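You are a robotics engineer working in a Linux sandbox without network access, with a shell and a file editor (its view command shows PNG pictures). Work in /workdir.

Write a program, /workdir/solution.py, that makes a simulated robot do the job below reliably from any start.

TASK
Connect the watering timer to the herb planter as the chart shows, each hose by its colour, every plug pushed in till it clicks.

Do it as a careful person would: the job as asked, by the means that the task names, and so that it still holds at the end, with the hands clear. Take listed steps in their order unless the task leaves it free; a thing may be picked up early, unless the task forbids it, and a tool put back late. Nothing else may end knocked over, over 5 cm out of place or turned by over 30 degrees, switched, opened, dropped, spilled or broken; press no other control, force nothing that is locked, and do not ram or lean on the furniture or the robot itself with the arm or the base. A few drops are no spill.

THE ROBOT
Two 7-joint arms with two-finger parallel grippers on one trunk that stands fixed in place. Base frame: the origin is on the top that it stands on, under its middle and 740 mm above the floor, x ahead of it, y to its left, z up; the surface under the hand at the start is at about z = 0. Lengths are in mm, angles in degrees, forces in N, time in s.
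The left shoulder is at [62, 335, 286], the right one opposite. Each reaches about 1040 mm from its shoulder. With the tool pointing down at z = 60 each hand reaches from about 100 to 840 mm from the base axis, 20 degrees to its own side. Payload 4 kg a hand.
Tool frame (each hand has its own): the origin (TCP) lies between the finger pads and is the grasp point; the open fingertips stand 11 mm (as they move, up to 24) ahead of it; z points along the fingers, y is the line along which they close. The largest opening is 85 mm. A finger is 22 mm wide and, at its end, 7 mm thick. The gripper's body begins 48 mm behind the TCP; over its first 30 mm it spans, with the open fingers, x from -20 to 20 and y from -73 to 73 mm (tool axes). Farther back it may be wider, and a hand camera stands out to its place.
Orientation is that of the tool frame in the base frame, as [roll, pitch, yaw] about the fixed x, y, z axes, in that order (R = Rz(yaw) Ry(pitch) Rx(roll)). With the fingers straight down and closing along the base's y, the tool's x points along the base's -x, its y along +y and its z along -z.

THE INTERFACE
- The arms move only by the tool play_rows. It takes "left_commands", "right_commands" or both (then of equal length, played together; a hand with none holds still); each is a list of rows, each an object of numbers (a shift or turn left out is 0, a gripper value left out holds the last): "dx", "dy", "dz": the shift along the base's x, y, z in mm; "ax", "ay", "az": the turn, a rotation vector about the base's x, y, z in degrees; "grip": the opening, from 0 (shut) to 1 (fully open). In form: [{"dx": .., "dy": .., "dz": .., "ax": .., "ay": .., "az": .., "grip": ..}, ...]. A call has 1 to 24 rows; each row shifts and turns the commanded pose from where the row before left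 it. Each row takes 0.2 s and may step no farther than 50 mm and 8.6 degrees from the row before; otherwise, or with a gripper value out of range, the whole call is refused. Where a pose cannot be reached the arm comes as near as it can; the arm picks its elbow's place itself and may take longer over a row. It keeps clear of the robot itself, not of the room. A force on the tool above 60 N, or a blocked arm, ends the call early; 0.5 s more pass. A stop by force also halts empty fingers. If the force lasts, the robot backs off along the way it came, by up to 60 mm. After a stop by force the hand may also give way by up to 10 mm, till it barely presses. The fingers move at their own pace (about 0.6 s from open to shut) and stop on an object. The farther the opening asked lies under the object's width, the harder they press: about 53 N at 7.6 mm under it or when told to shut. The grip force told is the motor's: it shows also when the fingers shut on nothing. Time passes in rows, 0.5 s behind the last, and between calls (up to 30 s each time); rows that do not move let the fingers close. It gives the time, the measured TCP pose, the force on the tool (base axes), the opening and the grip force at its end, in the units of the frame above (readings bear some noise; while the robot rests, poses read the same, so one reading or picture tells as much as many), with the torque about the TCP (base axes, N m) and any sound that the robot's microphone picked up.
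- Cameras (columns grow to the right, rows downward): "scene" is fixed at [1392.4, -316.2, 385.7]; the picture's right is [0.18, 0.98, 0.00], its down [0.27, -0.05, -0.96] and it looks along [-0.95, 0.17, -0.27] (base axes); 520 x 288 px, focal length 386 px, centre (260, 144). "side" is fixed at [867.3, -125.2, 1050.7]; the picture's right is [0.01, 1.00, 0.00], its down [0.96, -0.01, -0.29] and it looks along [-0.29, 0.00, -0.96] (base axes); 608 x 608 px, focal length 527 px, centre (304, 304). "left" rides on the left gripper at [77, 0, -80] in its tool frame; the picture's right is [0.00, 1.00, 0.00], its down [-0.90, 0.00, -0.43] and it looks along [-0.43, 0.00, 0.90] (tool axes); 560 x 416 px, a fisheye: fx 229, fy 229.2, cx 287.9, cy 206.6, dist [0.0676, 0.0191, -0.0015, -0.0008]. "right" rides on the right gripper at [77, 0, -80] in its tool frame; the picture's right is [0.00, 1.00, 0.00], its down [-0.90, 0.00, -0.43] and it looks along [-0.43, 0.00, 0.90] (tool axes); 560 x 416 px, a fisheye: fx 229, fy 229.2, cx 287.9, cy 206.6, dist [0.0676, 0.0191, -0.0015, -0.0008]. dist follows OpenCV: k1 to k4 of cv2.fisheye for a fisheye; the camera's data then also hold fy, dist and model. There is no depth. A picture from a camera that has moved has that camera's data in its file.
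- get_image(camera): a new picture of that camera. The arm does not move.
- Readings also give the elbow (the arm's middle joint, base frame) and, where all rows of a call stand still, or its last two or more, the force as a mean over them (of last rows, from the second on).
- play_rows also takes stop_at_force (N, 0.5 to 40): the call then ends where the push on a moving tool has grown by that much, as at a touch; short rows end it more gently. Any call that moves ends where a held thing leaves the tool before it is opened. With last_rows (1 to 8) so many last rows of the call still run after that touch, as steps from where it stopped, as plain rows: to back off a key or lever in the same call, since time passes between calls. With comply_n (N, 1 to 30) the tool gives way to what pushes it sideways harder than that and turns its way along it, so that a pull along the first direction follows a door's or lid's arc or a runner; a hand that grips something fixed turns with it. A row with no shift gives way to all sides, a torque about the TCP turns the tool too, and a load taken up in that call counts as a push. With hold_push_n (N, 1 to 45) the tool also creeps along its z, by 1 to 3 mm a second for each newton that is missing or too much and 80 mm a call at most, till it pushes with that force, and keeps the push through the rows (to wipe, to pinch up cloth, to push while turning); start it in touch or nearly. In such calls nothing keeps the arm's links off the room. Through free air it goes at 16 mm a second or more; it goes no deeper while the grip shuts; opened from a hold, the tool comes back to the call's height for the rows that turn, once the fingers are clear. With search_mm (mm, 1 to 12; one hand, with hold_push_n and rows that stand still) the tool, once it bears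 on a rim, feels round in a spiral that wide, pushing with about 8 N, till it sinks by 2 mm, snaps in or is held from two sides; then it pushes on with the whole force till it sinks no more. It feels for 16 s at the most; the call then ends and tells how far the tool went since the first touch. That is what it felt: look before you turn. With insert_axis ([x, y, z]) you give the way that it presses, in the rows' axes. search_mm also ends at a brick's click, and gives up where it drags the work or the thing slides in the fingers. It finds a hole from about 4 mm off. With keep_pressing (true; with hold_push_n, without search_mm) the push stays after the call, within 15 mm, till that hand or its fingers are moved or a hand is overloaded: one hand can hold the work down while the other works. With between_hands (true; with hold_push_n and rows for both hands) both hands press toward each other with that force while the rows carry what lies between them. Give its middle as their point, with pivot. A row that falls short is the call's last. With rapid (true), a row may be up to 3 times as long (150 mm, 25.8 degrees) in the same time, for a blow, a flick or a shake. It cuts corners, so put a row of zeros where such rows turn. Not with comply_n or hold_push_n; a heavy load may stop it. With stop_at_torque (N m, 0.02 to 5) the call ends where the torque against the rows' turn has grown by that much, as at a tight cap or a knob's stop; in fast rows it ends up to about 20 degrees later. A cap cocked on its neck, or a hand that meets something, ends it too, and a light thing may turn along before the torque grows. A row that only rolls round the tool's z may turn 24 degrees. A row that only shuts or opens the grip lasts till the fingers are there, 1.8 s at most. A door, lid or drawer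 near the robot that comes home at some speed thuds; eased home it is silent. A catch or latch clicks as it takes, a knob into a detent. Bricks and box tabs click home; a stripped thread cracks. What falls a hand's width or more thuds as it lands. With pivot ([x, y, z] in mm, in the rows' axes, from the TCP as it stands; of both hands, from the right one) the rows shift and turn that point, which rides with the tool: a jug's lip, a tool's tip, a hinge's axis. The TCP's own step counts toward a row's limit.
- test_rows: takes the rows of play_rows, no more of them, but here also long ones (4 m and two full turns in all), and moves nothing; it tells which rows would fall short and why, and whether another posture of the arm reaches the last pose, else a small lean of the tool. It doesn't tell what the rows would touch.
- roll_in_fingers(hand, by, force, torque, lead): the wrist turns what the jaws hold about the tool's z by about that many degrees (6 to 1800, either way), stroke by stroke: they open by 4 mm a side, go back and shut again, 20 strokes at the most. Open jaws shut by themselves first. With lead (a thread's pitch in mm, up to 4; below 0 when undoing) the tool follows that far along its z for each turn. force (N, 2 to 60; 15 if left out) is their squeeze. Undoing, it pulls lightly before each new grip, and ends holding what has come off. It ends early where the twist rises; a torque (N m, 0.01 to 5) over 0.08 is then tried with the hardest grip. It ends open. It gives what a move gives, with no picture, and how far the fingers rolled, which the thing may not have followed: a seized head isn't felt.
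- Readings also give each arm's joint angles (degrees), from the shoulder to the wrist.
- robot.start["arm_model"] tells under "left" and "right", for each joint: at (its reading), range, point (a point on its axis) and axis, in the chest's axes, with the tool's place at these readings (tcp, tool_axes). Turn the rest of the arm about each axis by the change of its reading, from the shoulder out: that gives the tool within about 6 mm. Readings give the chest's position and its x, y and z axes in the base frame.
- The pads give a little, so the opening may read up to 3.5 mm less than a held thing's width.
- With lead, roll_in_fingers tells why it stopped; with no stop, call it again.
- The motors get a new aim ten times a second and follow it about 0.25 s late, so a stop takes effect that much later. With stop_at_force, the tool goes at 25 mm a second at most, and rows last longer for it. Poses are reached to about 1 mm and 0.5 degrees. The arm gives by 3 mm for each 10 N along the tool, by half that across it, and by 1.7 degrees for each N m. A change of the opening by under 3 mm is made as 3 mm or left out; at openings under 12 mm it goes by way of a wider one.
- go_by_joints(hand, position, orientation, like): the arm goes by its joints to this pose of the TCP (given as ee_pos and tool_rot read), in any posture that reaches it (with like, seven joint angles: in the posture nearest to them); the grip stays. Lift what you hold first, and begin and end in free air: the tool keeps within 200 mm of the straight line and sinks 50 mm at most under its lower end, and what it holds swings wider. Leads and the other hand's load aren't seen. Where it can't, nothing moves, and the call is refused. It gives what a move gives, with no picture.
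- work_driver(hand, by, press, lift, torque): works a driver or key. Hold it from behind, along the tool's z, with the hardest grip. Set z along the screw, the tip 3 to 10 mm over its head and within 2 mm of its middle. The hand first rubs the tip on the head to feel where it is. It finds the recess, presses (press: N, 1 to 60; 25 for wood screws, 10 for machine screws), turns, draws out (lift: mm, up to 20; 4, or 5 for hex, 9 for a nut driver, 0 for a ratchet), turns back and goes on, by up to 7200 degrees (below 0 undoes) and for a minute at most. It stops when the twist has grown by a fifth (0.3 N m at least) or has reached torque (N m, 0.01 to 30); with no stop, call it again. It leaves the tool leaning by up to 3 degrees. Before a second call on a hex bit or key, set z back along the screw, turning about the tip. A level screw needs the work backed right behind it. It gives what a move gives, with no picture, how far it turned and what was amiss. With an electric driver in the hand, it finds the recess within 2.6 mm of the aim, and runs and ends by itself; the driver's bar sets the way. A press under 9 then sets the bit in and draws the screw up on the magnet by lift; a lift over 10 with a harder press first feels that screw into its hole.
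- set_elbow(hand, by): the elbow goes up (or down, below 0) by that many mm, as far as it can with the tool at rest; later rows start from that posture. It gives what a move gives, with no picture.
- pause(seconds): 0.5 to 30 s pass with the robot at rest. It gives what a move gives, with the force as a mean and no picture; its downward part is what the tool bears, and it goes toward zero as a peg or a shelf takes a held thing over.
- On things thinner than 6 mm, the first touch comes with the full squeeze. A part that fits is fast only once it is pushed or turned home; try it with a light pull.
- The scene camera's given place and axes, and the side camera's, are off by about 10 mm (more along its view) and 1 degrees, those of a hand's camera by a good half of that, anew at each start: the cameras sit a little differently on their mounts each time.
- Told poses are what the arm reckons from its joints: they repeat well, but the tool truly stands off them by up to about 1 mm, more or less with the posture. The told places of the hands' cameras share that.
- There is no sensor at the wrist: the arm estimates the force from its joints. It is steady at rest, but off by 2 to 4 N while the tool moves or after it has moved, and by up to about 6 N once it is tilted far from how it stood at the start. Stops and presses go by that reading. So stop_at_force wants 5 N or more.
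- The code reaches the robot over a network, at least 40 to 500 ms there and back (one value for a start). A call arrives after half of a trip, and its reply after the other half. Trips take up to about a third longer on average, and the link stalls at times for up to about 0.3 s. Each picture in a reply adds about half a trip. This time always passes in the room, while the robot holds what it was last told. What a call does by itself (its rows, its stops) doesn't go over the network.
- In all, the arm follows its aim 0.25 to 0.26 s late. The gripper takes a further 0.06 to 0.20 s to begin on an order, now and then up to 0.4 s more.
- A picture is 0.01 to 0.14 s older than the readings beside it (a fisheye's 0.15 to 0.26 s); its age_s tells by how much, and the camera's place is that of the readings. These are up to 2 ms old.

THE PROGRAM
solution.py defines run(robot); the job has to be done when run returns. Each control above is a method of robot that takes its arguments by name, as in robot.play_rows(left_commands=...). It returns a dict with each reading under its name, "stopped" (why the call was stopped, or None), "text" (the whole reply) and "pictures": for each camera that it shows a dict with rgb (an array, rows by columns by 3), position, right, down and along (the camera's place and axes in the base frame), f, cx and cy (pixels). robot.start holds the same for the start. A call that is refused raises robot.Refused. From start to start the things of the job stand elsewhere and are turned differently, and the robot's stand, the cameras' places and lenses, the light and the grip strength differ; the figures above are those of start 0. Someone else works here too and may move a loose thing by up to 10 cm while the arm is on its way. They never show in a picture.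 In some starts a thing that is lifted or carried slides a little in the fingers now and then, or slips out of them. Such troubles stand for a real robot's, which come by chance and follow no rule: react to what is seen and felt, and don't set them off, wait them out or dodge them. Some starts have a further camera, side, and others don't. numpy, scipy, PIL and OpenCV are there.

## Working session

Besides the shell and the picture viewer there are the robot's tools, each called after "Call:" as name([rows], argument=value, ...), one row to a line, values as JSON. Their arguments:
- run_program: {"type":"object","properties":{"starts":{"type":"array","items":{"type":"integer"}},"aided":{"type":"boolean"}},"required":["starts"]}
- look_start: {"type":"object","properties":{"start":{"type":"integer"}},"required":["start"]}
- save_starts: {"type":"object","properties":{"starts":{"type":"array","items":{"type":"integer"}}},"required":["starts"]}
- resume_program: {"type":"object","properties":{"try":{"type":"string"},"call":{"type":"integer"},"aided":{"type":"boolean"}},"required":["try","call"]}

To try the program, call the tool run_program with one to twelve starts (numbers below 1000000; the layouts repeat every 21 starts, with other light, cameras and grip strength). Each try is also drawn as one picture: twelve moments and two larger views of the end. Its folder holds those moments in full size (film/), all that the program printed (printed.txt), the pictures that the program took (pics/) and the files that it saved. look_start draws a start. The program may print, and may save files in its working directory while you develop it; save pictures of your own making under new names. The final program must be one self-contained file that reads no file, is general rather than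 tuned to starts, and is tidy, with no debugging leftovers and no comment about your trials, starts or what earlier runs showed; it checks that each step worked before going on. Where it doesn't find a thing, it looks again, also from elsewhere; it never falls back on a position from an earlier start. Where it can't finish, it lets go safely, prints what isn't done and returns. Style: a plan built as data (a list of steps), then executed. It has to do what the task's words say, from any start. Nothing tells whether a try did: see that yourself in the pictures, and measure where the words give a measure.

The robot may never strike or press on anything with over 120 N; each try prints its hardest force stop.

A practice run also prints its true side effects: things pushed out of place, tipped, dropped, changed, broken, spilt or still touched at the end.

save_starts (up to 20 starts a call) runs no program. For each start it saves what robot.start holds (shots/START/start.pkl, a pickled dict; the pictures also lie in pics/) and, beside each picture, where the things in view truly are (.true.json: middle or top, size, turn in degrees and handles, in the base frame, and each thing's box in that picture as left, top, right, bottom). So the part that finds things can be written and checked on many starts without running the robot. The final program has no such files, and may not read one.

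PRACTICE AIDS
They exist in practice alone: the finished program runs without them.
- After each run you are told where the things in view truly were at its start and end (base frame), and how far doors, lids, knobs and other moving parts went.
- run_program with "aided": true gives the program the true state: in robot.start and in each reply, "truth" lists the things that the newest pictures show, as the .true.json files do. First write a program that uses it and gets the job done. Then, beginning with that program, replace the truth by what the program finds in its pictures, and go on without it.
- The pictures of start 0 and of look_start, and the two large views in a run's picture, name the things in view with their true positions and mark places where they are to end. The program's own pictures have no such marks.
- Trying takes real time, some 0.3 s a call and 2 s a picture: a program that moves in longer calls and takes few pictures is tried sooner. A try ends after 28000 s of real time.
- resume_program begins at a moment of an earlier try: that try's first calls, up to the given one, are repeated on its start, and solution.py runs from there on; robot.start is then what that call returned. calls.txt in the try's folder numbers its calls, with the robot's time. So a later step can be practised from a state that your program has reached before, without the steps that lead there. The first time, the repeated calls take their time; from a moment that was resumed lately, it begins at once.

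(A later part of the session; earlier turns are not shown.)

```bash
cd /workdir/dev; grep -v unload ../runs/013_start21/notes.txt | cut -c1-150
```

```text
[21] [318.5 -63.2  44. ] 44.78 [-3.  -9.6  1.2 -0.4 -0.2  0.2]
[40] [ 558.1 -303.8   44.9] 44.75 [ 4.8 -1.  -2.  -0.4 -0.   0.1]
[44] STEP the yellow hose into the right socket of the timer
[50] fit yellow [ 639.  -282.9    7.8] y-50.6 p-0.7 m0.07
[53] refit yellow [ 638.9 -283.     7.8] y-50.7 p-2.1 m0.11
[53] grasp tilt 15 roll 0 gap 28 z 26.7 sq True cost 0.2 crowd 0.0
[57] gap 16.10 [ 0.1 -0.1  0.1] [1.2 1.  0.8]
[57] hold (x-2.6 z20.1 s14.9 tip[-31.6  27.9]) (x-4.8 z23.3 s15.7 tip[-33.7  31.4]) 0.29
[62] hold (x-5.2 z22.4 s11.9 tip[-34.6  28.6]) 0.08
[65] push d -2.9 u 0.0 z 0.2 | pitch 0.0 yaw -0.1 roll 0.3 | Fn 0.0 Fu 0.0 Fz 0.0
[66] push d 0.1 u -0.5 z -0.4 | pitch -0.3 yaw 0.4 roll -0.2 | Fn 0.5 Fu 0.6 Fz 0.8
[67] push d 2.8 u 0.2 z -0.1 | pitch 0.0 yaw -0.1 roll 0.3 | Fn -0.1 Fu -1.1 Fz -0.1
[68] push d 3.9 u 0.2 z -0.0 | pitch 0.5 yaw -0.3 roll -0.4 | Fn 3.9 Fu -0.5 Fz 0.5
[69] push d 4.6 u 0.2 z -0.1 | pitch -0.2 yaw -0.1 roll 0.1 | Fn 4.7 Fu -0.6 Fz 0.2
[70] push d 5.3 u 0.4 z -0.2 | pitch -0.0 yaw 0.2 roll 0.2 | Fn 8.4 Fu -0.6 Fz 0.2
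[71] push d 8.4 u 0.3 z -0.1 | pitch -0.1 yaw -0.1 roll -0.3 | Fn 10.3 Fu -0.2 Fz -0.7
[72] push d 8.7 u 0.4 z -0.1 | pitch -0.1 yaw 0.0 roll -0.0 | Fn 12.7 Fu -1.1 Fz -2.1
[73] push d 9.1 u 0.4 z -0.1 | pitch 0.2 yaw 0.0 roll 0.1 | Fn 15.8 Fu -1.2 Fz -3.2
[74] push d 9.6 u 0.5 z -0.1 | pitch 0.0 yaw -0.2 roll 0.3 | Fn 18.5 Fu -1.0 Fz -2.2
[75] push d 10.1 u 0.4 z -0.2 | pitch 0.0 yaw -0.3 roll 0.2 | Fn 21.4 Fu -1.6 Fz -3.0
[76] push d 10.4 u 0.5 z -0.2 | pitch 0.2 yaw 0.1 roll -0.1 | Fn 24.0 Fu 0.4 Fz -1.4
   [77] heard snap
[77] push d 14.4 u 0.4 z -0.2 | pitch -0.6 yaw -0.1 roll -0.3 | Fn 20.7 Fu 0.0 Fz -1.6
[82] STEP the blue hose into the middle socket of the timer
[87] fit blue [ 749.1 -202.2    9. ] y-41.4 p1.0 m0.02
[90] refit blue [ 749.2 -202.2    8.8] y-41.7 p-0.5 m0.05
[90] grasp tilt 22 roll 0 gap 28 z 27.1 sq True cost 1.0 crowd 0.0
[94] gap 16.10 [ 0.2 -0.5  0.2] [-1.1  1.5  0.7]
[94] hold (x-1.5 z21.4 s21.9 tip[-29.4  32.6]) (x-2.5 z21.6 s22.4 tip[-30.2  33. ]) 0.12
[98] hold (x-2.7 z20.9 s20.0 tip[-30.9  31.1]) 0.15
[100] push d -3.2 u -0.2 z 0.2 | pitch 0.5 yaw 0.2 roll 0.1 | Fn 0.0 Fu 0.0 Fz 0.0
[101] push d -0.2 u 0.2 z -0.2 | pitch -0.2 yaw -0.3 roll -0.1 | Fn -0.5 Fu -0.2 Fz -0.8
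[102] push d 2.4 u 0.4 z -0.1 | pitch 0.3 yaw 0.0 roll -0.2 | Fn 0.8 Fu -1.5 Fz -0.8
[103] push d 3.0 u 0.2 z 0.1 | pitch 0.3 yaw -0.2 roll 0.2 | Fn 4.8 Fu -2.2 Fz -0.2
[104] push d 3.5 u 0.0 z -0.2 | pitch 0.4 yaw -0.2 roll 0.3 | Fn 8.4 Fu -2.0 Fz -1.6
[105] push d 4.1 u -0.1 z -0.1 | pitch -0.3 yaw 0.0 roll 0.1 | Fn 11.0 Fu -2.6 Fz -2.4
[106] push d 7.4 u 0.3 z 0.0 | pitch -0.5 yaw 0.0 roll -0.0 | Fn 10.3 Fu -1.4 Fz -1.4
[107] push d 7.4 u 0.3 z 0.0 | pitch 0.4 yaw -0.1 roll -0.2 | Fn 12.9 Fu -2.8 Fz -2.3
[108] push d 7.8 u 0.4 z 0.0 | pitch 0.1 yaw -0.3 roll -0.0 | Fn 16.1 Fu -3.0 Fz -1.9
[109] push d 8.0 u 0.3 z -0.1 | pitch -0.2 yaw -0.1 roll 0.0 | Fn 19.5 Fu -2.2 Fz -0.3
[110] push d 8.5 u 0.2 z 0.1 | pitch 0.2 yaw -0.2 roll 0.1 | Fn 22.2 Fu -2.9 Fz -3.2
[111] push d 8.5 u 0.2 z 0.1 | pitch 0.0 yaw 0.0 roll 0.3 | Fn 26.1 Fu -2.9 Fz -3.0
[112] push d 9.5 u 0.1 z 0.0 | pitch -0.2 yaw 0.0 roll -0.0 | Fn 27.5 Fu -1.5 Fz -1.8
[113] push d 9.6 u 0.2 z 0.0 | pitch 0.1 yaw -0.1 roll -0.0 | Fn 30.1 Fu -0.9 Fz -1.0
[114] push d 9.6 u 0.2 z -0.1 | pitch 0.1 yaw -0.1 roll 0.1 | Fn 31.3 Fu 0.8 Fz -0.7
[115] push d 9.6 u 0.1 z 0.0 | pitch 0.1 yaw -0.2 roll -0.2 | Fn 33.3 Fu 1.9 Fz 1.1
[116] push d 9.8 u 0.3 z -0.0 | pitch -0.1 yaw -0.1 roll 0.3 | Fn 34.1 Fu 2.3 Fz 2.8
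[117] push d 9.8 u 0.2 z 0.1 | pitch -0.1 yaw 0.2 roll 0.1 | Fn 35.8 Fu 3.7 Fz 3.8
[118] push d 9.9 u 0.2 z -0.0 | pitch 0.2 yaw -0.1 roll -0.0 | Fn 35.8 Fu 4.6 Fz 3.9
[119] push d 10.1 u 0.4 z 0.1 | pitch -0.1 yaw -0.0 roll 0.2 | Fn 37.3 Fu 4.7 Fz 4.4
[120] push d 10.1 u 0.6 z 0.0 | pitch 0.1 yaw -0.0 roll 0.2 | Fn 38.7 Fu 6.0 Fz 5.6
   [121] heard snap
[121] push d 14.8 u 0.7 z 0.3 | pitch -0.1 yaw -0.3 roll 0.2 | Fn 36.3 Fu 4.5 Fz 3.8
[127] STEP the red hose into the left socket of the timer
[132] fit red [ 778.8 -344.8    8.4] y-46.5 p0.9 m0.02
[135] refit red [ 778.8 -344.8    8.3] y-46.4 p-0.5 m0.06
[135] grasp tilt 30 roll 0 gap 28 z 27.1 sq True cost 1.8 crowd 0.0
[139] gap 16.10 [0.1 0.2 0.3] [-0.7  2.1  1.1]
[139] hold (x-1.0 z23.0 s29.9 tip[-27.   37.9]) (x-4.6 z28.1 s30.4 tip[-30.5  43.3]) 0.19
[143] hold (x-2.5 z23.8 s27.4 tip[-29.1  37.6]) 0.12
[146] push d -3.6 u 0.2 z -0.3 | pitch 0.0 yaw -0.3 roll 0.2 | Fn 0.0 Fu 0.0 Fz 0.0
[147] push d -0.0 u 0.1 z 0.4 | pitch 0.0 yaw -0.3 roll 0.2 | Fn 0.8 Fu 0.1 Fz 1.2
[148] push d 2.2 u 0.3 z -0.3 | pitch 0.5 yaw 0.2 roll 0.0 | Fn 0.6 Fu -1.0 Fz -0.6
[149] push d 2.7 u 0.2 z 0.0 | pitch 0.1 yaw -0.2 roll -0.0 | Fn 4.4 Fu -2.7 Fz 0.9
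[150] push d 3.6 u 0.2 z 0.1 | pitch 0.2 yaw -0.2 roll 0.1 | Fn 8.6 Fu -4.1 Fz 0.6
[151] push d 4.1 u 0.1 z 0.0 | pitch -0.2 yaw -0.3 roll -0.2 | Fn 11.3 Fu -3.6 Fz -0.7
[152] push d 6.9 u 0.3 z -0.2 | pitch 0.1 yaw 0.1 roll -0.2 | Fn 11.3 Fu -2.2 Fz -0.7
[153] push d 7.8 u 0.4 z -0.0 | pitch -0.0 yaw -0.1 roll 0.4 | Fn 15.1 Fu -2.7 Fz -1.4
[154] push d 8.3 u 0.3 z -0.2 | pitch -0.3 yaw 0.2 roll -0.3 | Fn 17.1 Fu -2.5 Fz 0.2
[155] push d 8.5 u 0.4 z -0.1 | pitch 0.4 yaw -0.3 roll 0.2 | Fn 20.0 Fu -3.5 Fz -0.9
[156] push d 8.5 u 0.4 z -0.1 | pitch 0.0 yaw -0.3 roll 0.2 | Fn 23.2 Fu -2.4 Fz -0.8
[157] push d 9.1 u 0.4 z -0.2 | pitch -0.2 yaw 0.0 roll 0.2 | Fn 25.7 Fu -3.4 Fz -0.9
[158] push d 9.1 u 0.4 z -0.2 | pitch 0.1 yaw -0.2 roll -0.3 | Fn 29.0 Fu -3.5 Fz -0.3
[159] push d 9.2 u 0.4 z -0.1 | pitch -0.0 yaw -0.0 roll -0.1 | Fn 31.4 Fu -2.5 Fz -0.9
[160] push d 9.4 u 0.4 z -0.1 | pitch -0.2 yaw -0.5 roll 0.3 | Fn 32.7 Fu -1.5 Fz -0.9
[161] push d 9.5 u 0.4 z -0.2 | pitch -0.1 yaw 0.1 roll 0.3 | Fn 34.8 Fu -0.4 Fz -0.6
   [162] heard snap
[162] push d 14.3 u 0.4 z -0.0 | pitch -0.4 yaw 0.2 roll -0.3 | Fn 33.2 Fu -2.5 Fz -0.9
[168] STEP the yellow hose into the left socket of the planter
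[174] fit yellow [239.7 197.3   7.3] y126.5 p0.4 m0.04
[174] TROUBLE there is no room for the hand at the plug
[178] STEP the red hose into the middle socket of the planter
[183] fit red [332.2 116.7   8.2] y140.3 p1.9 m0.02
[186] refit red [332.3 116.8   8.1] y140.2 p0.7 m0.03
[186] grasp tilt 8 roll 8 gap 23 z 33.4 sq True cost 8.8 crowd 4.0
[190] gap 0.00 [3.7 0.  6.8] [ 0.7  3.  12.4]
[190] TROUBLE the plug is not between the fingers
[193] STEP the blue hose into the right socket of the planter
[198] fit blue [327.9 178.1   6.6] y141.2 p1.0 m0.02
[201] refit blue [328.1 178.3   6.9] y140.7 p0.5 m0.05
[201] grasp tilt 15 roll 0 gap 28 z 26.7 sq True cost 0.2 crowd 0.0
[205] gap 17.20 [ 0.9  0.  -0.2] [-1.7  3.2  1.7]
[205] hold (x-3.5 z20.0 s14.7 tip[-32.5  27.7]) (x-4.9 z23.1 s14.4 tip[-33.9  30.6]) 0.28
[209] hold (x-4.2 z20.4 s11.3 tip[-33.6  26.3]) 0.19
[211] push d -2.5 u 0.2 z 0.1 | pitch 0.1 yaw -0.1 roll -0.2 | Fn 0.0 Fu 0.0 Fz 0.0
[212] push d -0.7 u 0.7 z -0.5 | pitch 0.1 yaw -0.1 roll -0.1 | Fn -0.2 Fu -0.4 Fz -0.4
[213] push d 2.8 u -0.2 z -0.5 | pitch -0.3 yaw -0.0 roll 0.1 | Fn -0.5 Fu -1.9 Fz 1.5
[214] push d 4.3 u 0.5 z -0.4 | pitch 0.1 yaw -0.2 roll -0.2 | Fn 2.3 Fu -1.3 Fz 3.2
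[215] push d 5.4 u 0.5 z -0.4 | pitch -0.0 yaw 0.2 roll 0.1 | Fn 5.1 Fu -1.1 Fz 1.5
[216] push d 7.8 u 0.2 z -0.6 | pitch -0.0 yaw 0.3 roll -0.0 | Fn 6.0 Fu -0.2 Fz 2.3
[217] push d 9.0 u 0.5 z -0.5 | pitch -0.1 yaw -0.4 roll 0.2 | Fn 9.2 Fu 0.3 Fz 2.7
[218] push d 9.7 u 0.3 z -0.3 | pitch -0.2 yaw 0.0 roll -0.1 | Fn 13.3 Fu 1.5 Fz 3.6
[219] push d 10.2 u 0.3 z -0.4 | pitch -0.1 yaw -0.2 roll -0.1 | Fn 16.2 Fu 1.7 Fz 3.8
[220] push d 11.0 u 0.2 z -0.4 | pitch -0.1 yaw -0.1 roll -0.1 | Fn 19.4 Fu 1.8 Fz 0.9
[221] push d 11.4 u 0.3 z -0.4 | pitch -0.0 yaw -0.2 roll -0.1 | Fn 22.1 Fu 1.1 Fz 0.9
   [222] heard snap
[222] push d 15.3 u 0.2 z -0.7 | pitch -0.4 yaw 0.2 roll 0.2 | Fn 21.1 Fu 0.7 Fz 0.0
RESULT [True, True, True, False, False, True]
```

View /workdir/runs/013_start21/film.png

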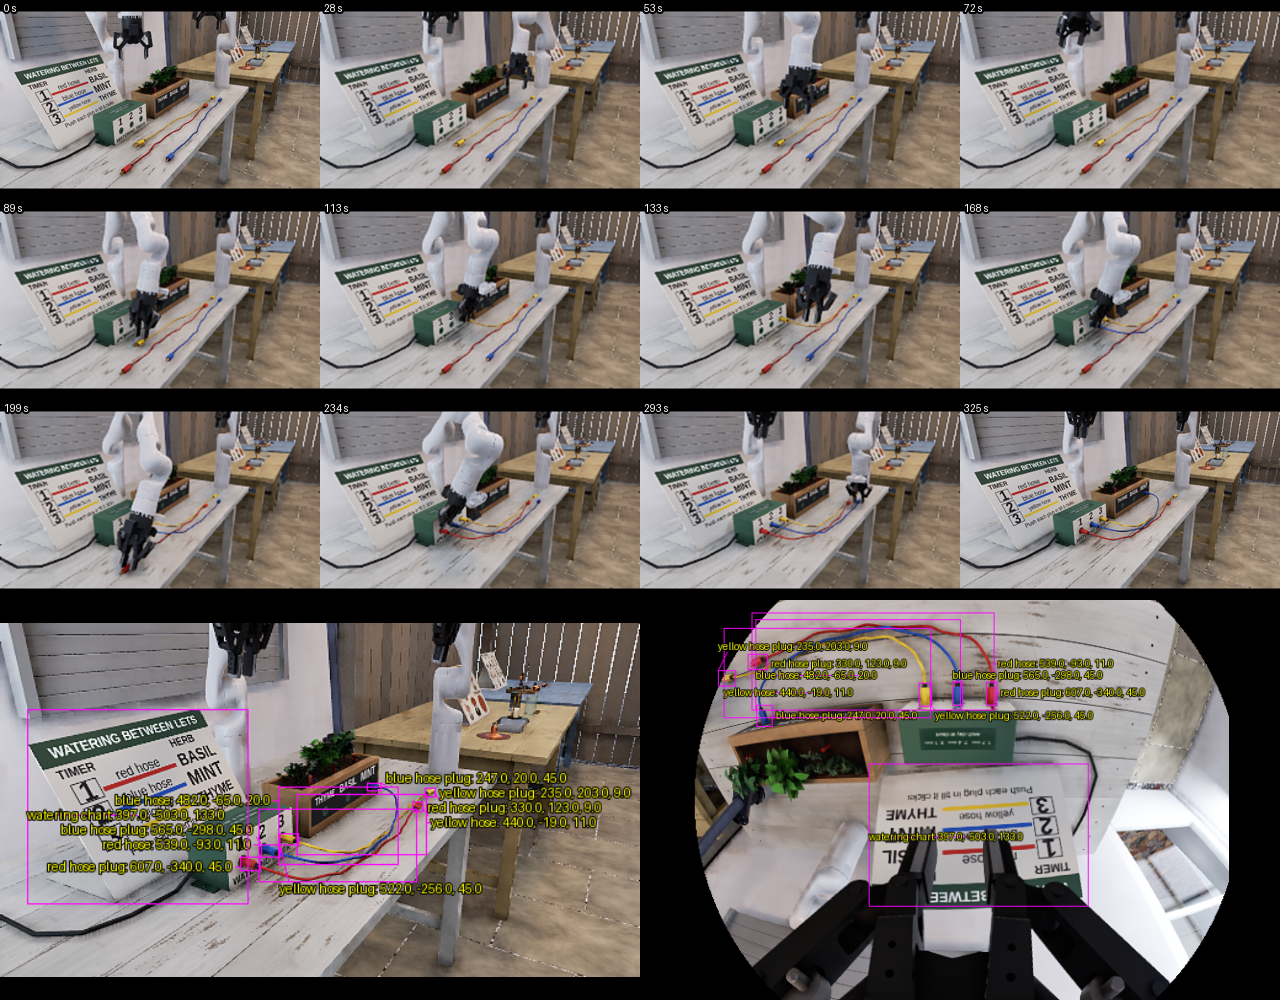

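```bash
cd /workdir/dev; ls -la . parts; cat parts/p0_head.py parts/p1_robot.py
```

```text
.:
total 3244
drwxr-xr-x 3 agent agent    4096 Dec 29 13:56 .
drwxr-xr-x 8 agent agent    4096 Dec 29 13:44 ..
-rw-r--r-- 1 agent agent  696251 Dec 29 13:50 a.png
-rw-r--r-- 1 agent agent  802647 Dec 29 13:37 b.png
-rw-r--r-- 1 agent agent    3050 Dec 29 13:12 ba.py
-rw-r--r-- 1 agent agent    3131 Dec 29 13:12 base.py
-rw-r--r-- 1 agent agent 1713506 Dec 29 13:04 c.png
-rw-r--r-- 1 agent agent     577 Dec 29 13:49 calls.py
-rw-r--r-- 1 agent agent    1528 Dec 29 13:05 cam.py
-rw-r--r-- 1 agent agent    1629 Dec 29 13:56 debug.py
-rw-r--r-- 1 agent agent    1097 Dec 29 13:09 kin.py
-rwxr-xr-x 1 agent agent     109 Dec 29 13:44 mk.sh
-rw-r--r-- 1 agent agent     835 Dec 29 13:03 mont.py
-rw-r--r-- 1 agent agent    1504 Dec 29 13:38 off.py
drwxr-xr-x 2 agent agent    4096 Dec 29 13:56 parts
-rw-r--r-- 1 agent agent     826 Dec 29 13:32 t1.py
-rw-r--r-- 1 agent agent     927 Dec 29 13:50 t10.py
-rw-r--r-- 1 agent agent     938 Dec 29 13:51 t11.py
-rw-r--r-- 1 agent agent    1169 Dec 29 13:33 t2.py
-rw-r--r-- 1 agent agent     121 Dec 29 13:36 t3.py
-rw-r--r-- 1 agent agent    1520 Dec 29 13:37 t4.py
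-rw-r--r-- 1 agent agent     426 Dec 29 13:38 t5.py
-rw-r--r-- 1 agent agent     583 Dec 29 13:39 t6.py
-rw-r--r-- 1 agent agent    1447 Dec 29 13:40 t7.py
-rw-r--r-- 1 agent agent    1234 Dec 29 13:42 t8.py
-rw-r--r-- 1 agent agent     499 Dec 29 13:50 t9.py
-rw-r--r-- 1 agent agent     580 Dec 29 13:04 tab.py
-rw-r--r-- 1 agent agent    1460 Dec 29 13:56 x_job.py
-rw-r--r-- 1 agent agent    1288 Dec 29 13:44 x_survey.py

parts:
total 60
drwxr-xr-x 2 agent agent 4096 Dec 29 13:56 .
drwxr-xr-x 3 agent agent 4096 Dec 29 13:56 ..
-rw-r--r-- 1 agent agent 1683 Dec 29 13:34 p0_head.py
-rw-r--r-- 1 agent agent 8343 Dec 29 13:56 p1_robot.py
-rw-r--r-- 1 agent agent 7223 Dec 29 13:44 p2_boxes.py
-rw-r--r-- 1 agent agent 7869 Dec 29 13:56 p4_plugs.py
-rw-r--r-- 1 agent agent 4850 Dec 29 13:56 p5_hands.py
-rw-r--r-- 1 agent agent 8872 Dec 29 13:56 p6_job.py
"""Connect the watering timer to the herb planter as the chart shows.

The hands find the two boxes and their sockets, read the chart, and build a plan with one step
for each plug. A step finds its plug, takes it, pushes it in till it clicks and checks its seat.
Lengths are in mm, angles in degrees, forces in N.
"""
from dataclasses import dataclass, field
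from itertools import permutations, product

import cv2
import numpy as np
from scipy.optimize import least_squares
from scipy.spatial.transform import Rotation

UP = np.array([0.0, 0.0, 1.0])


class Trouble(Exception):
    """A step did not work; the message says why."""


# ---------------------------------------------------------------- geometry

def heading(yaw):
    return np.array([np.cos(np.radians(yaw)), np.sin(np.radians(yaw)), 0.0])


def yaw_of(vector):
    return float(np.degrees(np.arctan2(vector[1], vector[0])))


def wrap(angle):
    return (angle + 180.0) % 360.0 - 180.0


def unit(vector):
    return vector / np.linalg.norm(vector, axis=-1, keepdims=True)


def turn(rotation_vector):
    return Rotation.from_rotvec(rotation_vector, degrees=True).as_matrix()


def turn_between(start, end):
    return Rotation.from_matrix(end @ start.T).as_rotvec(degrees=True)


def tool_frame(yaw, tilt=0.0, roll=0.0):
    """Tool axes for a plug that points along yaw, with the camera behind the plug.

    tilt swings the fingers forward from straight down; roll turns the tool about the plug.
    """
    ahead, t = heading(yaw), np.radians(tilt)
    z = np.sin(t) * ahead - np.cos(t) * UP
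    x = -np.cos(t) * ahead - np.sin(t) * UP
    return turn(ahead * roll) @ np.column_stack([x, np.cross(z, x), z])


# ---------------------------------------------------------------- cameras and arms

CAMERA_PLACE = np.array([77.0, 0.0, -80.2])
CAMERA_AXES = np.array([[0.0, 1.0, 0.0], [-0.9031, 0.0, -0.4295], [-0.4295, 0.0, 0.9031]])

# A tint's hue, how far the hue may stray, and the saturation at which it counts half.
TINTS = {"red": (-1, 15, 0.40), "yellow": (49, 14, 0.40), "blue": (222, 20, 0.42)}


def ramp(value, zero, one):
    return np.clip((value - zero) / (one - zero), 0.0, 1.0)


class View:
    """A picture of a hand's fisheye camera, with the tool pose that it was taken at."""

    def __init__(self, picture, arm):
        rgb = np.asarray(picture["rgb"], np.float32)
        pale = rgb.min(axis=-1)
        low, high = np.percentile(pale[pale > 0.15 * pale.mean()], [65, 88])
        self.rgb = rgb / np.median(rgb[(pale >= low) & (pale <= high)], axis=0)
        self.hsv, self.tints = cv2.cvtColor(self.rgb, cv2.COLOR_RGB2HSV), {}
        self.focal = np.array([picture["f"], picture.get("fy", picture["f"])])
        self.centre = np.array([picture["cx"], picture["cy"]])
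        self.lens = np.array(picture.get("dist", np.zeros(4)))
        self.arm, self.tcp, self.tool, self.gap = arm, arm.position, arm.frame, arm.gap

    def camera(self, mount=None):
        """The camera's place and axes; mount is its shift and turn off its nominal seat."""
        mount = self.arm.mount if mount is None else mount
        axes = CAMERA_AXES @ self.tool.T
        return self.tcp + self.tool @ CAMERA_PLACE + mount[:3] @ axes, turn(mount[3:]).T @ axes

    @property
    def place(self):
        return self.camera()[0]

    def stretch(self, angle):
        return np.polyval(np.r_[self.lens[::-1], 1.0], angle ** 2)

    def project(self, points, mount=None):
        place, axes = self.camera(mount)
        local = (np.asarray(points, float) - place) @ axes.T
        radius = np.maximum(np.hypot(local[..., 0], local[..., 1]), 1e-9)
        angle = np.minimum(np.arctan2(radius, local[..., 2]), 1.7)
        scale = angle * self.stretch(angle) / radius
        return self.centre + self.focal * local[..., :2] * scale[..., None]

    def rays(self, pixels):
        flat = (np.asarray(pixels, float) - self.centre) / self.focal
        bent = np.maximum(np.linalg.norm(flat, axis=-1), 1e-9)
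        angle = bent
        for _ in range(15):
            angle = bent / self.stretch(angle)
        local = np.concatenate([flat * (np.sin(angle) / bent)[..., None], np.cos(angle)[..., None]], -1)
        return local @ self.camera()[1]

    def on_level(self, pixels, height):
        """Where the rays through these pixels meet a level plane."""
        rays, place = self.rays(pixels), self.place
        return place + rays * ((height - place[2]) / np.minimum(rays[..., 2], -1e-3))[..., None]

    def tint(self, name):
        """How clearly each pixel shows this tint, from 0 to 1."""
        if name not in self.tints:
            hue, stray, half = TINTS[name]
            off = np.abs(wrap(self.hsv[..., 0] - hue))
            self.tints[name] = (ramp(off, 1.2 * stray, 0.8 * stray) * ramp(self.hsv[..., 1], 0.6 * half, 1.4 * half)
                                * ramp(self.hsv[..., 2], 0.12, 0.22)).astype(np.float32)
        return self.tints[name]

    @property
    def coloured(self):
        if "any" not in self.tints:
            self.tints["any"] = np.minimum(sum(self.tint(name) for name in TINTS), 1.0)
        return self.tints["any"]

    def sample(self, points, image=None):
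        """The image's values at a two-dimensional array of points."""
        pixels = self.project(points).astype(np.float32)
        return cv2.remap(self.rgb if image is None else image, pixels[..., 0], pixels[..., 1], cv2.INTER_LINEAR)


FULL_GAP = 85.0
UPPER_ARM, FOREARM, HAND_LENGTH = 421.0, 314.0, 305.0
WRIST_REACH = (295.0, 712.0)
# The upper arm leans no farther than this, to stay above what stands beside the shoulder.
LEAN = np.radians(62.0)
# Shoulder, rest place, joint angles of the working posture, and the middle of the wrist's turn.
ARMS = {"left": ((62.0, 335.0, 286.0), (340.0, 150.0, 390.0), (25, 10, 0, 80, 0, 90, -60), -240.0),
        "right": ((62.0, -335.0, 286.0), (560.0, -320.0, 390.0), (10, 30, 0, 50, 0, 100, 50), -175.0)}


class Arm:
    """One arm with its gripper and camera, and its latest readings."""

    def __init__(self, robot, name):
        self.robot, self.name = robot, name
        self.shoulder, self.rest, self.posture, self.middle_yaw = map(np.array, ARMS[name])
        self.mount, self.clicked = np.zeros(6), False
        self.read(robot.start)

    def read(self, reply):
        self.position = np.array(reply[self.name + "_ee_pos"], float)
        self.frame = Rotation.from_euler("xyz", reply[self.name + "_tool_rot"], degrees=True).as_matrix()
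        self.force = np.array(reply.get(self.name + "_mean force", reply[self.name + "_wrist_force"]), float)
        self.gap = reply[self.name + "_finger_gap"]
        self.stopped = reply.get("stopped")
        self.listen(reply)

    def listen(self, reply):
        self.clicked |= any(word in str(reply.get("heard")) for word in ("snap", "click"))

    def wrist_turn(self, frame):
        """How far the wrist is from the middle of its range with the tool like this."""
        return wrap(yaw_of(frame[:, 1]) + 90.0 - self.middle_yaw)

    def nearest(self, position, frame):
        """The position, drawn level toward or away from the shoulder till it is in reach."""
        wrist = position - HAND_LENGTH * frame[:, 2] - self.shoulder
        span = np.hypot(wrist[0], wrist[1])
        least, most = np.sqrt(np.maximum(np.square(WRIST_REACH) - wrist[2] ** 2, 0.0))
        drop = min(wrist[2] - UPPER_ARM * np.cos(LEAN), 0.0)
        allowed = np.clip(span, least, min(most, UPPER_ARM * np.sin(LEAN) + np.sqrt(max(FOREARM ** 2 - drop ** 2, 0.0))))
        return position + wrist * [1, 1, 0] * (allowed / span - 1)

    def reaches(self, position, frame):
        return np.allclose(self.nearest(position, frame), position) and abs(self.wrist_turn(frame)) < 165

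    def rows(self, shift, rotation=np.zeros(3), step=40.0, gap=None):
        count = int(np.ceil(max(np.linalg.norm(shift) / step, np.linalg.norm(rotation) / 8.0, 1.0)))
        row = dict(zip(("dx", "dy", "dz", "ax", "ay", "az"), map(float, np.r_[shift, rotation] / count)))
        if gap is not None:
            row["grip"] = gap / FULL_GAP
        return [row] * count

    def play(self, rows, **options):
        for first in range(0, len(rows), 24):
            self.read(self.robot.play_rows(**{self.name + "_commands": rows[first:first + 24]}, **options))
            if self.stopped:
                break

    def move(self, position, frame=None, step=40.0, gap=None, **options):
        """Go straight to a pose, the way round that the wrist allows, and come to rest there."""
        frame = self.frame if frame is None else frame
        swing = self.wrist_turn(frame) - self.wrist_turn(self.frame)
        poses = [(self.position, self.frame), (position, frame)]
        if abs(swing) > 100:
            halfway = tool_frame(self.middle_yaw + self.wrist_turn(self.frame) + swing / 2)
            poses.insert(1, (self.nearest((self.position + position) / 2, halfway), halfway))
        rows = [row for (a, start), (b, end) in zip(poses, poses[1:])
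                for row in self.rows(b - a, turn_between(start, end), step, gap)]
        self.play(rows + [{}] * 2, **options)

    def take_posture(self, frame):
        """Rise, and go by the joints to the rest place with the elbow high."""
        self.move(self.nearest(np.r_[self.position[:2], self.rest[2]], self.frame))
        orientation = Rotation.from_matrix(frame).as_euler("xyz", degrees=True)
        self.read(self.robot.go_by_joints(hand=self.name, position=self.rest.tolist(),
                                          orientation=orientation.tolist(), like=self.posture.tolist()))

    def look(self):
        reply = self.robot.get_image(camera=self.name)
        self.listen(reply)
        return View(reply["pictures"][self.name], self)

    def set_gap(self, gap):
        self.play([{"grip": gap / FULL_GAP}, {}, {}])

    def look_from(self, position, frame, gap=None):
        self.move(self.nearest(position, frame), frame, gap=gap)
        return self.look()
```

```bash
cd /workdir/dev; cat parts/p2_boxes.py parts/p4_plugs.py
```

```text
# ---------------------------------------------------------------- the timer and the planter

SOCKET_HEIGHT = 45.0


@dataclass
class Box:
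    """The timer or the planter: a row of three sockets on its front face, and its bulk."""
    name: str
    spacing: float
    size: tuple
    middle: np.ndarray = None
    outward: np.ndarray = None

    @property
    def across(self):
        """Along the face, to the right for someone who faces it."""
        return np.cross(UP, self.outward)

    def socket(self, index):
        return self.middle + self.across * self.spacing * (index - 1)

    def point(self, across, out, height):
        return (self.middle * [1, 1, 0] + np.multiply.outer(across, self.across)
                + np.multiply.outer(out, self.outward) + np.multiply.outer(height, UP))

    def local(self, points):
        """Across, out from the face, and height."""
        return (points - self.middle * [1, 1, 0]) @ np.array([self.across, self.outward, UP]).T

    def distance(self, points):
        length, depth, height = self.size
        beyond = np.abs(self.local(points) - [0, -depth / 2, 0]) - [length / 2, depth / 2, height]
        return np.linalg.norm(np.maximum(beyond, 0), axis=-1) + np.minimum(beyond.max(axis=-1), 0)


def greenness(view):
    red, green, blue = np.moveaxis(view.rgb, -1, 0)
    return (green - 0.7 * red - 0.3 * blue) / (view.rgb.mean(axis=-1) + 0.12)


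def face_grid(centre, across, half_width, half_height, pitch=1.0):
    """Points on an upright face, laid out like the pixels of a picture of it."""
    right, up = np.meshgrid(np.arange(-half_width, half_width + 0.01, pitch),
                            np.arange(half_height, -half_height - 0.01, -pitch))
    return centre + right[..., None] * across + up[..., None] * UP, right, up


def likeness(a, b):
    a, b = a - a.mean(), b - b.mean()
    return float((a * b).sum() / (np.sqrt((a * a).sum() * (b * b).sum()) + 1e-9))


def find_socket_row(view, spacing):
    """The best row of three green discs at this spacing, as (likeness, middle, outward)."""
    green = greenness(view)
    x, y = np.meshgrid(np.arange(-480, 481, 3.0), np.arange(-480, 481, 3.0))
    level = np.stack([x + view.place[0], y + view.place[1], np.full_like(x, SOCKET_HEIGHT)], -1)
    flat = view.sample(level, green)
    spots = cv2.GaussianBlur(flat, (0, 0), 2) - cv2.GaussianBlur(flat, (0, 0), 5)
    peaks = (spots == cv2.dilate(spots, np.ones((7, 7)))) & (spots > 0.015)
    centres = level[peaks][np.argsort(-spots[peaks])[:150]]
    best = (0.0, None, None)
    for a, b in permutations(centres, 2):
        if abs(np.linalg.norm(b - a) / (2 * spacing) - 1) > 0.08:
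            continue
        middle, outward = (a + b) / 2, np.cross(unit(b - a), UP)
        if unit(view.place - middle) @ outward < 0.15:
            continue
        points, right, up = face_grid(middle, (b - a) / (2 * spacing), spacing + 24, 22, 2.0)
        discs = np.hypot(np.minimum(np.abs(right), np.abs(np.abs(right) - spacing)), up)
        score = likeness(view.sample(points, green), ramp(discs, 15, 8))
        if score > best[0]:
            best = (score, middle, outward)
    return best


def find_disc(view, centre, across):
    """The pixel of the middle of the socket disc near centre, or None if it isn't seen whole."""
    patch = view.sample(face_grid(centre, across, 30, 30)[0], greenness(view))
    radius = np.hypot(*face_grid(centre, across, 15, 15)[1:])
    scores = cv2.matchTemplate(patch, ((radius < 11) & (radius > 3.5)).astype(np.float32), cv2.TM_CCOEFF_NORMED)
    _, score, _, (column, row) = cv2.minMaxLoc(scores)
    if score < 0.6:
        return None
    centre = centre + (column - 15) * across + (15 - row) * UP
    angles = np.linspace(0, 2 * np.pi, 48, endpoint=False)
    spokes = np.outer(np.cos(angles), across) + np.outer(np.sin(angles), UP)
    radii = np.arange(6.5, 15.6, 0.25)
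    terms = np.c_[np.cos(angles), np.sin(angles), np.ones(48), np.cos(2 * angles), np.sin(2 * angles)]
    for _ in range(3):
        colours = view.sample(centre + spokes[:, None] * radii[:, None])
        outside = colours[:, -5:].mean(axis=1)
        step = colours[:, :5].mean(axis=1) - outside
        usual = np.median(step, axis=0)
        contrast = step @ usual / (usual @ usual + 1e-9)
        clean = (contrast > 0.6) & (contrast < 1.5)
        if clean.mean() < 0.85:
            return None
        inside = (colours[clean] - outside[clean, None]) @ usual / (step[clean] @ usual)[:, None]
        edge = np.clip(inside, -0.2, 1.2).sum(axis=1) * 0.25
        fit = np.linalg.lstsq(terms[clean], edge, rcond=None)[0]
        centre = centre + fit[0] * across + fit[1] * UP
    return view.project(centre) if np.std(terms[clean] @ fit - edge) < 0.35 else None


def adjust(box, arm, views):
    """Fit the box's pose and the camera's seat together to the discs in these views."""
    seen = [(view, index, find_disc(view, box.socket(index), box.across)) for view in views for index in range(3)]
    seen = [sight for sight in seen if sight[2] is not None]

    def misses(values):
        box.middle, box.outward = values[6:9].copy(), heading(values[9])
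        pixels = [view.project(box.socket(index), values[:6]) - pixel for view, index, pixel in seen]
        return np.r_[np.ravel(pixels) / 0.25, values[:3] / 5.0, values[3:6] / 0.6, (values[8] - SOCKET_HEIGHT) / 2.0]

    if len(seen) < 3:
        return 0
    fit = least_squares(misses, np.r_[arm.mount, box.middle, yaw_of(box.outward)], loss="soft_l1", f_scale=2.0)
    arm.mount = fit.x[:6]
    return int((np.linalg.norm(misses(fit.x)[:-7].reshape(-1, 2), axis=1) < 4.0).sum())


# Tool places (shift from the rest place, yaw, tilt) from which a hand looks for its box.
SEARCH_LOOKS = (((40, 0, -100), -135, 15), ((90, 60, -130), -135, 20), ((0, -90, -80), -135, 15),
                ((-60, 0, -60), -190, 20), ((60, 0, -60), -80, 20), ((0, 100, -60), -135, 25))
# Tool places (across, out, height, turn, tilt) from which it measures the sockets.
SOCKET_LOOKS = ((0, 100, 170, 0, 35), (0, 110, 130, 85, 10), (50, 90, 90, 45, 20), (0, 90, 90, 0, 25),
                (0, 55, 70, 0, 15), (-50, 90, 90, -45, 20), (0, 110, 130, -85, 10), (0, 120, 200, 0, 10))


def survey_box(arm, box):
    """Find the box, measure it and the camera's seat, and return a square view of its face."""
    best = (0.0, None, None)
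    for shift, yaw, tilt in SEARCH_LOOKS:
        view = arm.look_from(arm.rest + shift, tool_frame(yaw, tilt))
        best = max(best, find_socket_row(view, box.spacing), key=lambda row: row[0])
        if best[0] > 0.7:
            break
    if best[0] < 0.58:
        raise Trouble(f"the {box.name} was not found")
    box.middle, box.outward = best[1:]
    views = []
    for across, out, height, swing, tilt in SOCKET_LOOKS:
        views.append(arm.look_from(box.point(across, out, height), tool_frame(yaw_of(-box.outward) + swing, tilt)))
        if len(views) == 1 and not adjust(box, arm, views + [view]):
            raise Trouble(f"the sockets of the {box.name} were not seen")
    adjust(box, arm, views)
    if adjust(box, arm, views) < 9:
        raise Trouble(f"the sockets of the {box.name} could not be measured")
    return views


# ---------------------------------------------------------------- plugs

COLOURS = ("red", "blue", "yellow")
PLUG_RADIUS = 8.0
PIN_TIP = 30.0
# The round parts of a plug as rings: (place along the axis from the body's middle, radius).
BODY_RINGS = ((-15.0, 6.3), (-11.0, 8.3), (15.0, 8.3))
PIN_RINGS = ((15.0, 3.0), (28.5, 3.0), (PIN_TIP, 2.3))
SLEEVE_RINGS = ((-23.0, 3.3), (-15.0, 4.5))
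HOSE_RINGS = ((-34.0, 2.8), (-23.0, 2.8))


@dataclass
class Plug:
    """The middle of a plug's body, and where its pin points; pitch is upward."""
    colour: str
    centre: np.ndarray
    yaw: float
    pitch: float = 0.0
    misfit: float = 0.0

    @property
    def axis(self):
        return heading(self.yaw) * np.cos(np.radians(self.pitch)) + UP * np.sin(np.radians(self.pitch))

    @property
    def tip(self):
        return self.centre + PIN_TIP * self.axis

    def rings(self, rings):
        side, angles = heading(self.yaw + 90), np.linspace(0, 2 * np.pi, 16, endpoint=False)
        circle = np.outer(np.cos(angles), side) + np.outer(np.sin(angles), np.cross(self.axis, side))
        return np.vstack([self.centre + along * self.axis + radius * circle for along, radius in rings])

    def moved(self, shift, rotation):
        """The plug after it has been turned about the origin and then shifted."""
        axis = rotation @ self.axis
        return Plug(self.colour, shift + rotation @ self.centre, yaw_of(axis), np.degrees(np.arcsin(axis[2])))

    def distance(self, points):
        """How far the points are from the axis between the sleeve and the pin's tip."""
        along = np.clip((points - self.centre) @ self.axis, -23.0, PIN_TIP)
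        return np.linalg.norm(points - self.centre - along[..., None] * self.axis, axis=-1)


def hidden(view, point, boxes):
    line = np.linspace(point, view.place, 60)
    return any(box.distance(line).min() < 0 for box in boxes)


def spot_plugs(view, colour, boxes):
    """Plugs of this colour as if they lay on the table, the clearest first."""
    pitch = 1.5
    x, y = np.meshgrid(np.arange(-390, 391, pitch), np.arange(-390, 391, pitch))
    level = np.stack([x + view.place[0], y + view.place[1], np.full_like(x, PLUG_RADIUS)], -1)
    tint, brass, dark = view.tint(colour), view.tint("yellow"), ramp(view.hsv[..., 2], 0.55, 0.25)
    thick = cv2.GaussianBlur(view.sample(level, tint), (0, 0), 5.5 / pitch)
    peaks = (thick == cv2.dilate(thick, np.ones((17, 17)))) & (thick > 0.55)
    yaws = np.arange(0.0, 360.0, 6.0)
    ahead = np.array([heading(yaw) for yaw in yaws])[:, None]
    side = np.cross(UP, ahead)

    def mean(image, centre, alongs, offsets):
        along, offset = np.array(list(product(alongs, offsets))).T
        return view.sample(centre + along[:, None] * ahead + offset[:, None] * side, image).mean(axis=1)

    found = []
    for centre in level[peaks][np.argsort(-thick[peaks])[:25]]:
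        if hidden(view, centre, boxes):
            continue
        body = mean(tint, centre, (-11, -5, 0, 5, 11), (-5, 0, 5))
        around = np.maximum(mean(tint, centre, (-10, 0, 10), (-15, 15)), mean(tint, centre, (-24, 24), (-7, 7)))
        ends = mean(dark, centre, (-18, -20, -22), (-1, 1)) + mean(brass, centre, (20, 23, 26), (0,))
        scores = body - around + 0.2 * ends
        best = int(np.argmax(scores))
        if scores[best] > 0.65:
            found.append(Plug(colour, centre, yaws[best], misfit=1.0 - scores[best]))
    return sorted(found, key=lambda plug: plug.misfit)


def cover(pixels, outline, spread, blur):
    """How much of each pixel lies inside the convex outline of the points."""
    corners = outline[cv2.convexHull(outline.astype(np.float32), returnPoints=False).ravel()]
    edges = np.roll(corners, -1, axis=0) - corners
    normals = np.c_[edges[:, 1], -edges[:, 0]] / (np.linalg.norm(edges, axis=1, keepdims=True) + 1e-9)
    outside = (pixels @ normals.T - (corners * normals).sum(axis=1)).max(axis=1)
    return 0.5 - 0.5 * np.tanh((outside - spread) / blur)


class Silhouette:
    """The pixels round a plug in one view, to be compared with its model."""

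    def __init__(self, view, plug, margin):
        outline = view.project(plug.rings(SLEEVE_RINGS + BODY_RINGS + PIN_RINGS))
        scale = view.focal[0] / np.linalg.norm(plug.centre - view.place)
        size = np.array(view.rgb.shape[1::-1])
        low = np.clip(outline.min(axis=0) - margin * scale, 0, size - 2).astype(int)
        high = np.clip(outline.max(axis=0) + margin * scale, low + 2, size).astype(int)
        rows, columns = np.mgrid[low[1]:high[1], low[0]:high[0]].reshape(2, -1)
        tints = {colour: view.tint(colour)[rows, columns] for colour in COLOURS}
        self.view, self.pixels = view, np.c_[columns, rows].astype(float)
        self.free = 1 - np.max([tints[colour] for colour in ("red", "blue") if colour != plug.colour], axis=0)
        value = view.hsv[rows, columns, 2]
        inside = tints[plug.colour] > 0.9
        bright = np.median(value[inside]) if inside.any() else 1.0
        self.dark = ramp(value, 0.6 * bright, 0.3 * bright)
        self.body, self.brass = tints[plug.colour] * ramp(value, 0.3 * bright, 0.6 * bright), tints["yellow"]

    def misses(self, plug, spread, blur):
        parts = ((BODY_RINGS, spread, blur), (PIN_RINGS, 0.0, blur), (SLEEVE_RINGS, 0.0, blur), (HOSE_RINGS, 0.0, 1.5))
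        body, pin, sleeve, hose = (cover(self.pixels, self.view.project(plug.rings(rings)), grow, soft)
                                   for rings, grow, soft in parts)
        along = (self.view.place - plug.centre) @ plug.axis
        from_behind, from_ahead = ramp(along, -10.0, -20.0), ramp(along, 10.0, 20.0)
        pin, sleeve = pin * (1 - body * (1 - from_ahead)), sleeve * (1 - body * (1 - from_behind))
        sleeve = sleeve * (1 - hose * from_behind)
        body = np.maximum(body * (1 - pin), hose) * (1 - sleeve)
        if plug.colour == "yellow":
            tinted = [body + 0.8 * pin - np.maximum(self.body, self.brass * (1 - self.dark * (1 - pin)))]
        else:
            tinted = [body - self.body, 0.4 * (0.8 * pin - self.brass)]
        return (np.array(tinted + [0.6 * (sleeve - self.dark)]) * self.free).ravel()

    def misfit(self, plug):
        """The share of the body's outline that is left empty, or is overrun by its tint."""
        outline = self.view.project(plug.rings(BODY_RINGS))
        inside = cover(self.pixels, outline, -1.0, 0.3)
        rim = cover(self.pixels, outline, 3.5, 0.3) - cover(self.pixels, outline, 1.5, 0.3)
        empty = (inside * (1 - np.maximum.reduce([self.body, self.brass, self.dark])) * self.free).sum() / (inside.sum() + 1e-6)
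        return empty + 0.5 * (rim * self.body).sum() / (rim.sum() + 1e-6) + (inside.sum() < 20)


def fit_plug(views, guess):
    """The plug's pose from its outlines in these views; either end of the guess may be the pin."""
    def plug_at(values):
        return Plug(guess.colour, values[:3].copy(), wrap(values[3]), values[4])

    def fit(values, shapes, blur):
        def misses(trial):
            priors = [(trial[2] - PLUG_RADIUS) / 10.0, trial[4] / 25.0, 3.0 * trial[5]]
            return np.concatenate([shape.misses(plug_at(trial), trial[5], blur) for shape in shapes] + [priors])
        return least_squares(misses, values, x_scale=[1, 1, 1, 3, 3, 0.3], max_nfev=25, ftol=1e-4)

    shapes = [Silhouette(view, guess, 18.0) for view in views]
    starts = ((guess.yaw, guess.pitch), (guess.yaw + 180, -guess.pitch), (guess.yaw, -45), (guess.yaw + 180, -45))
    values = min((fit(np.r_[guess.centre, yaw, pitch, 0.0], shapes, 1.5) for yaw, pitch in starts),
                 key=lambda result: result.cost).x
    shapes = [Silhouette(view, plug_at(values), 4.0) for view in views]
    plug = plug_at(fit(values, shapes, 0.7).x)
    plug.misfit = max(shape.misfit(plug) for shape in shapes)
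    return plug
```

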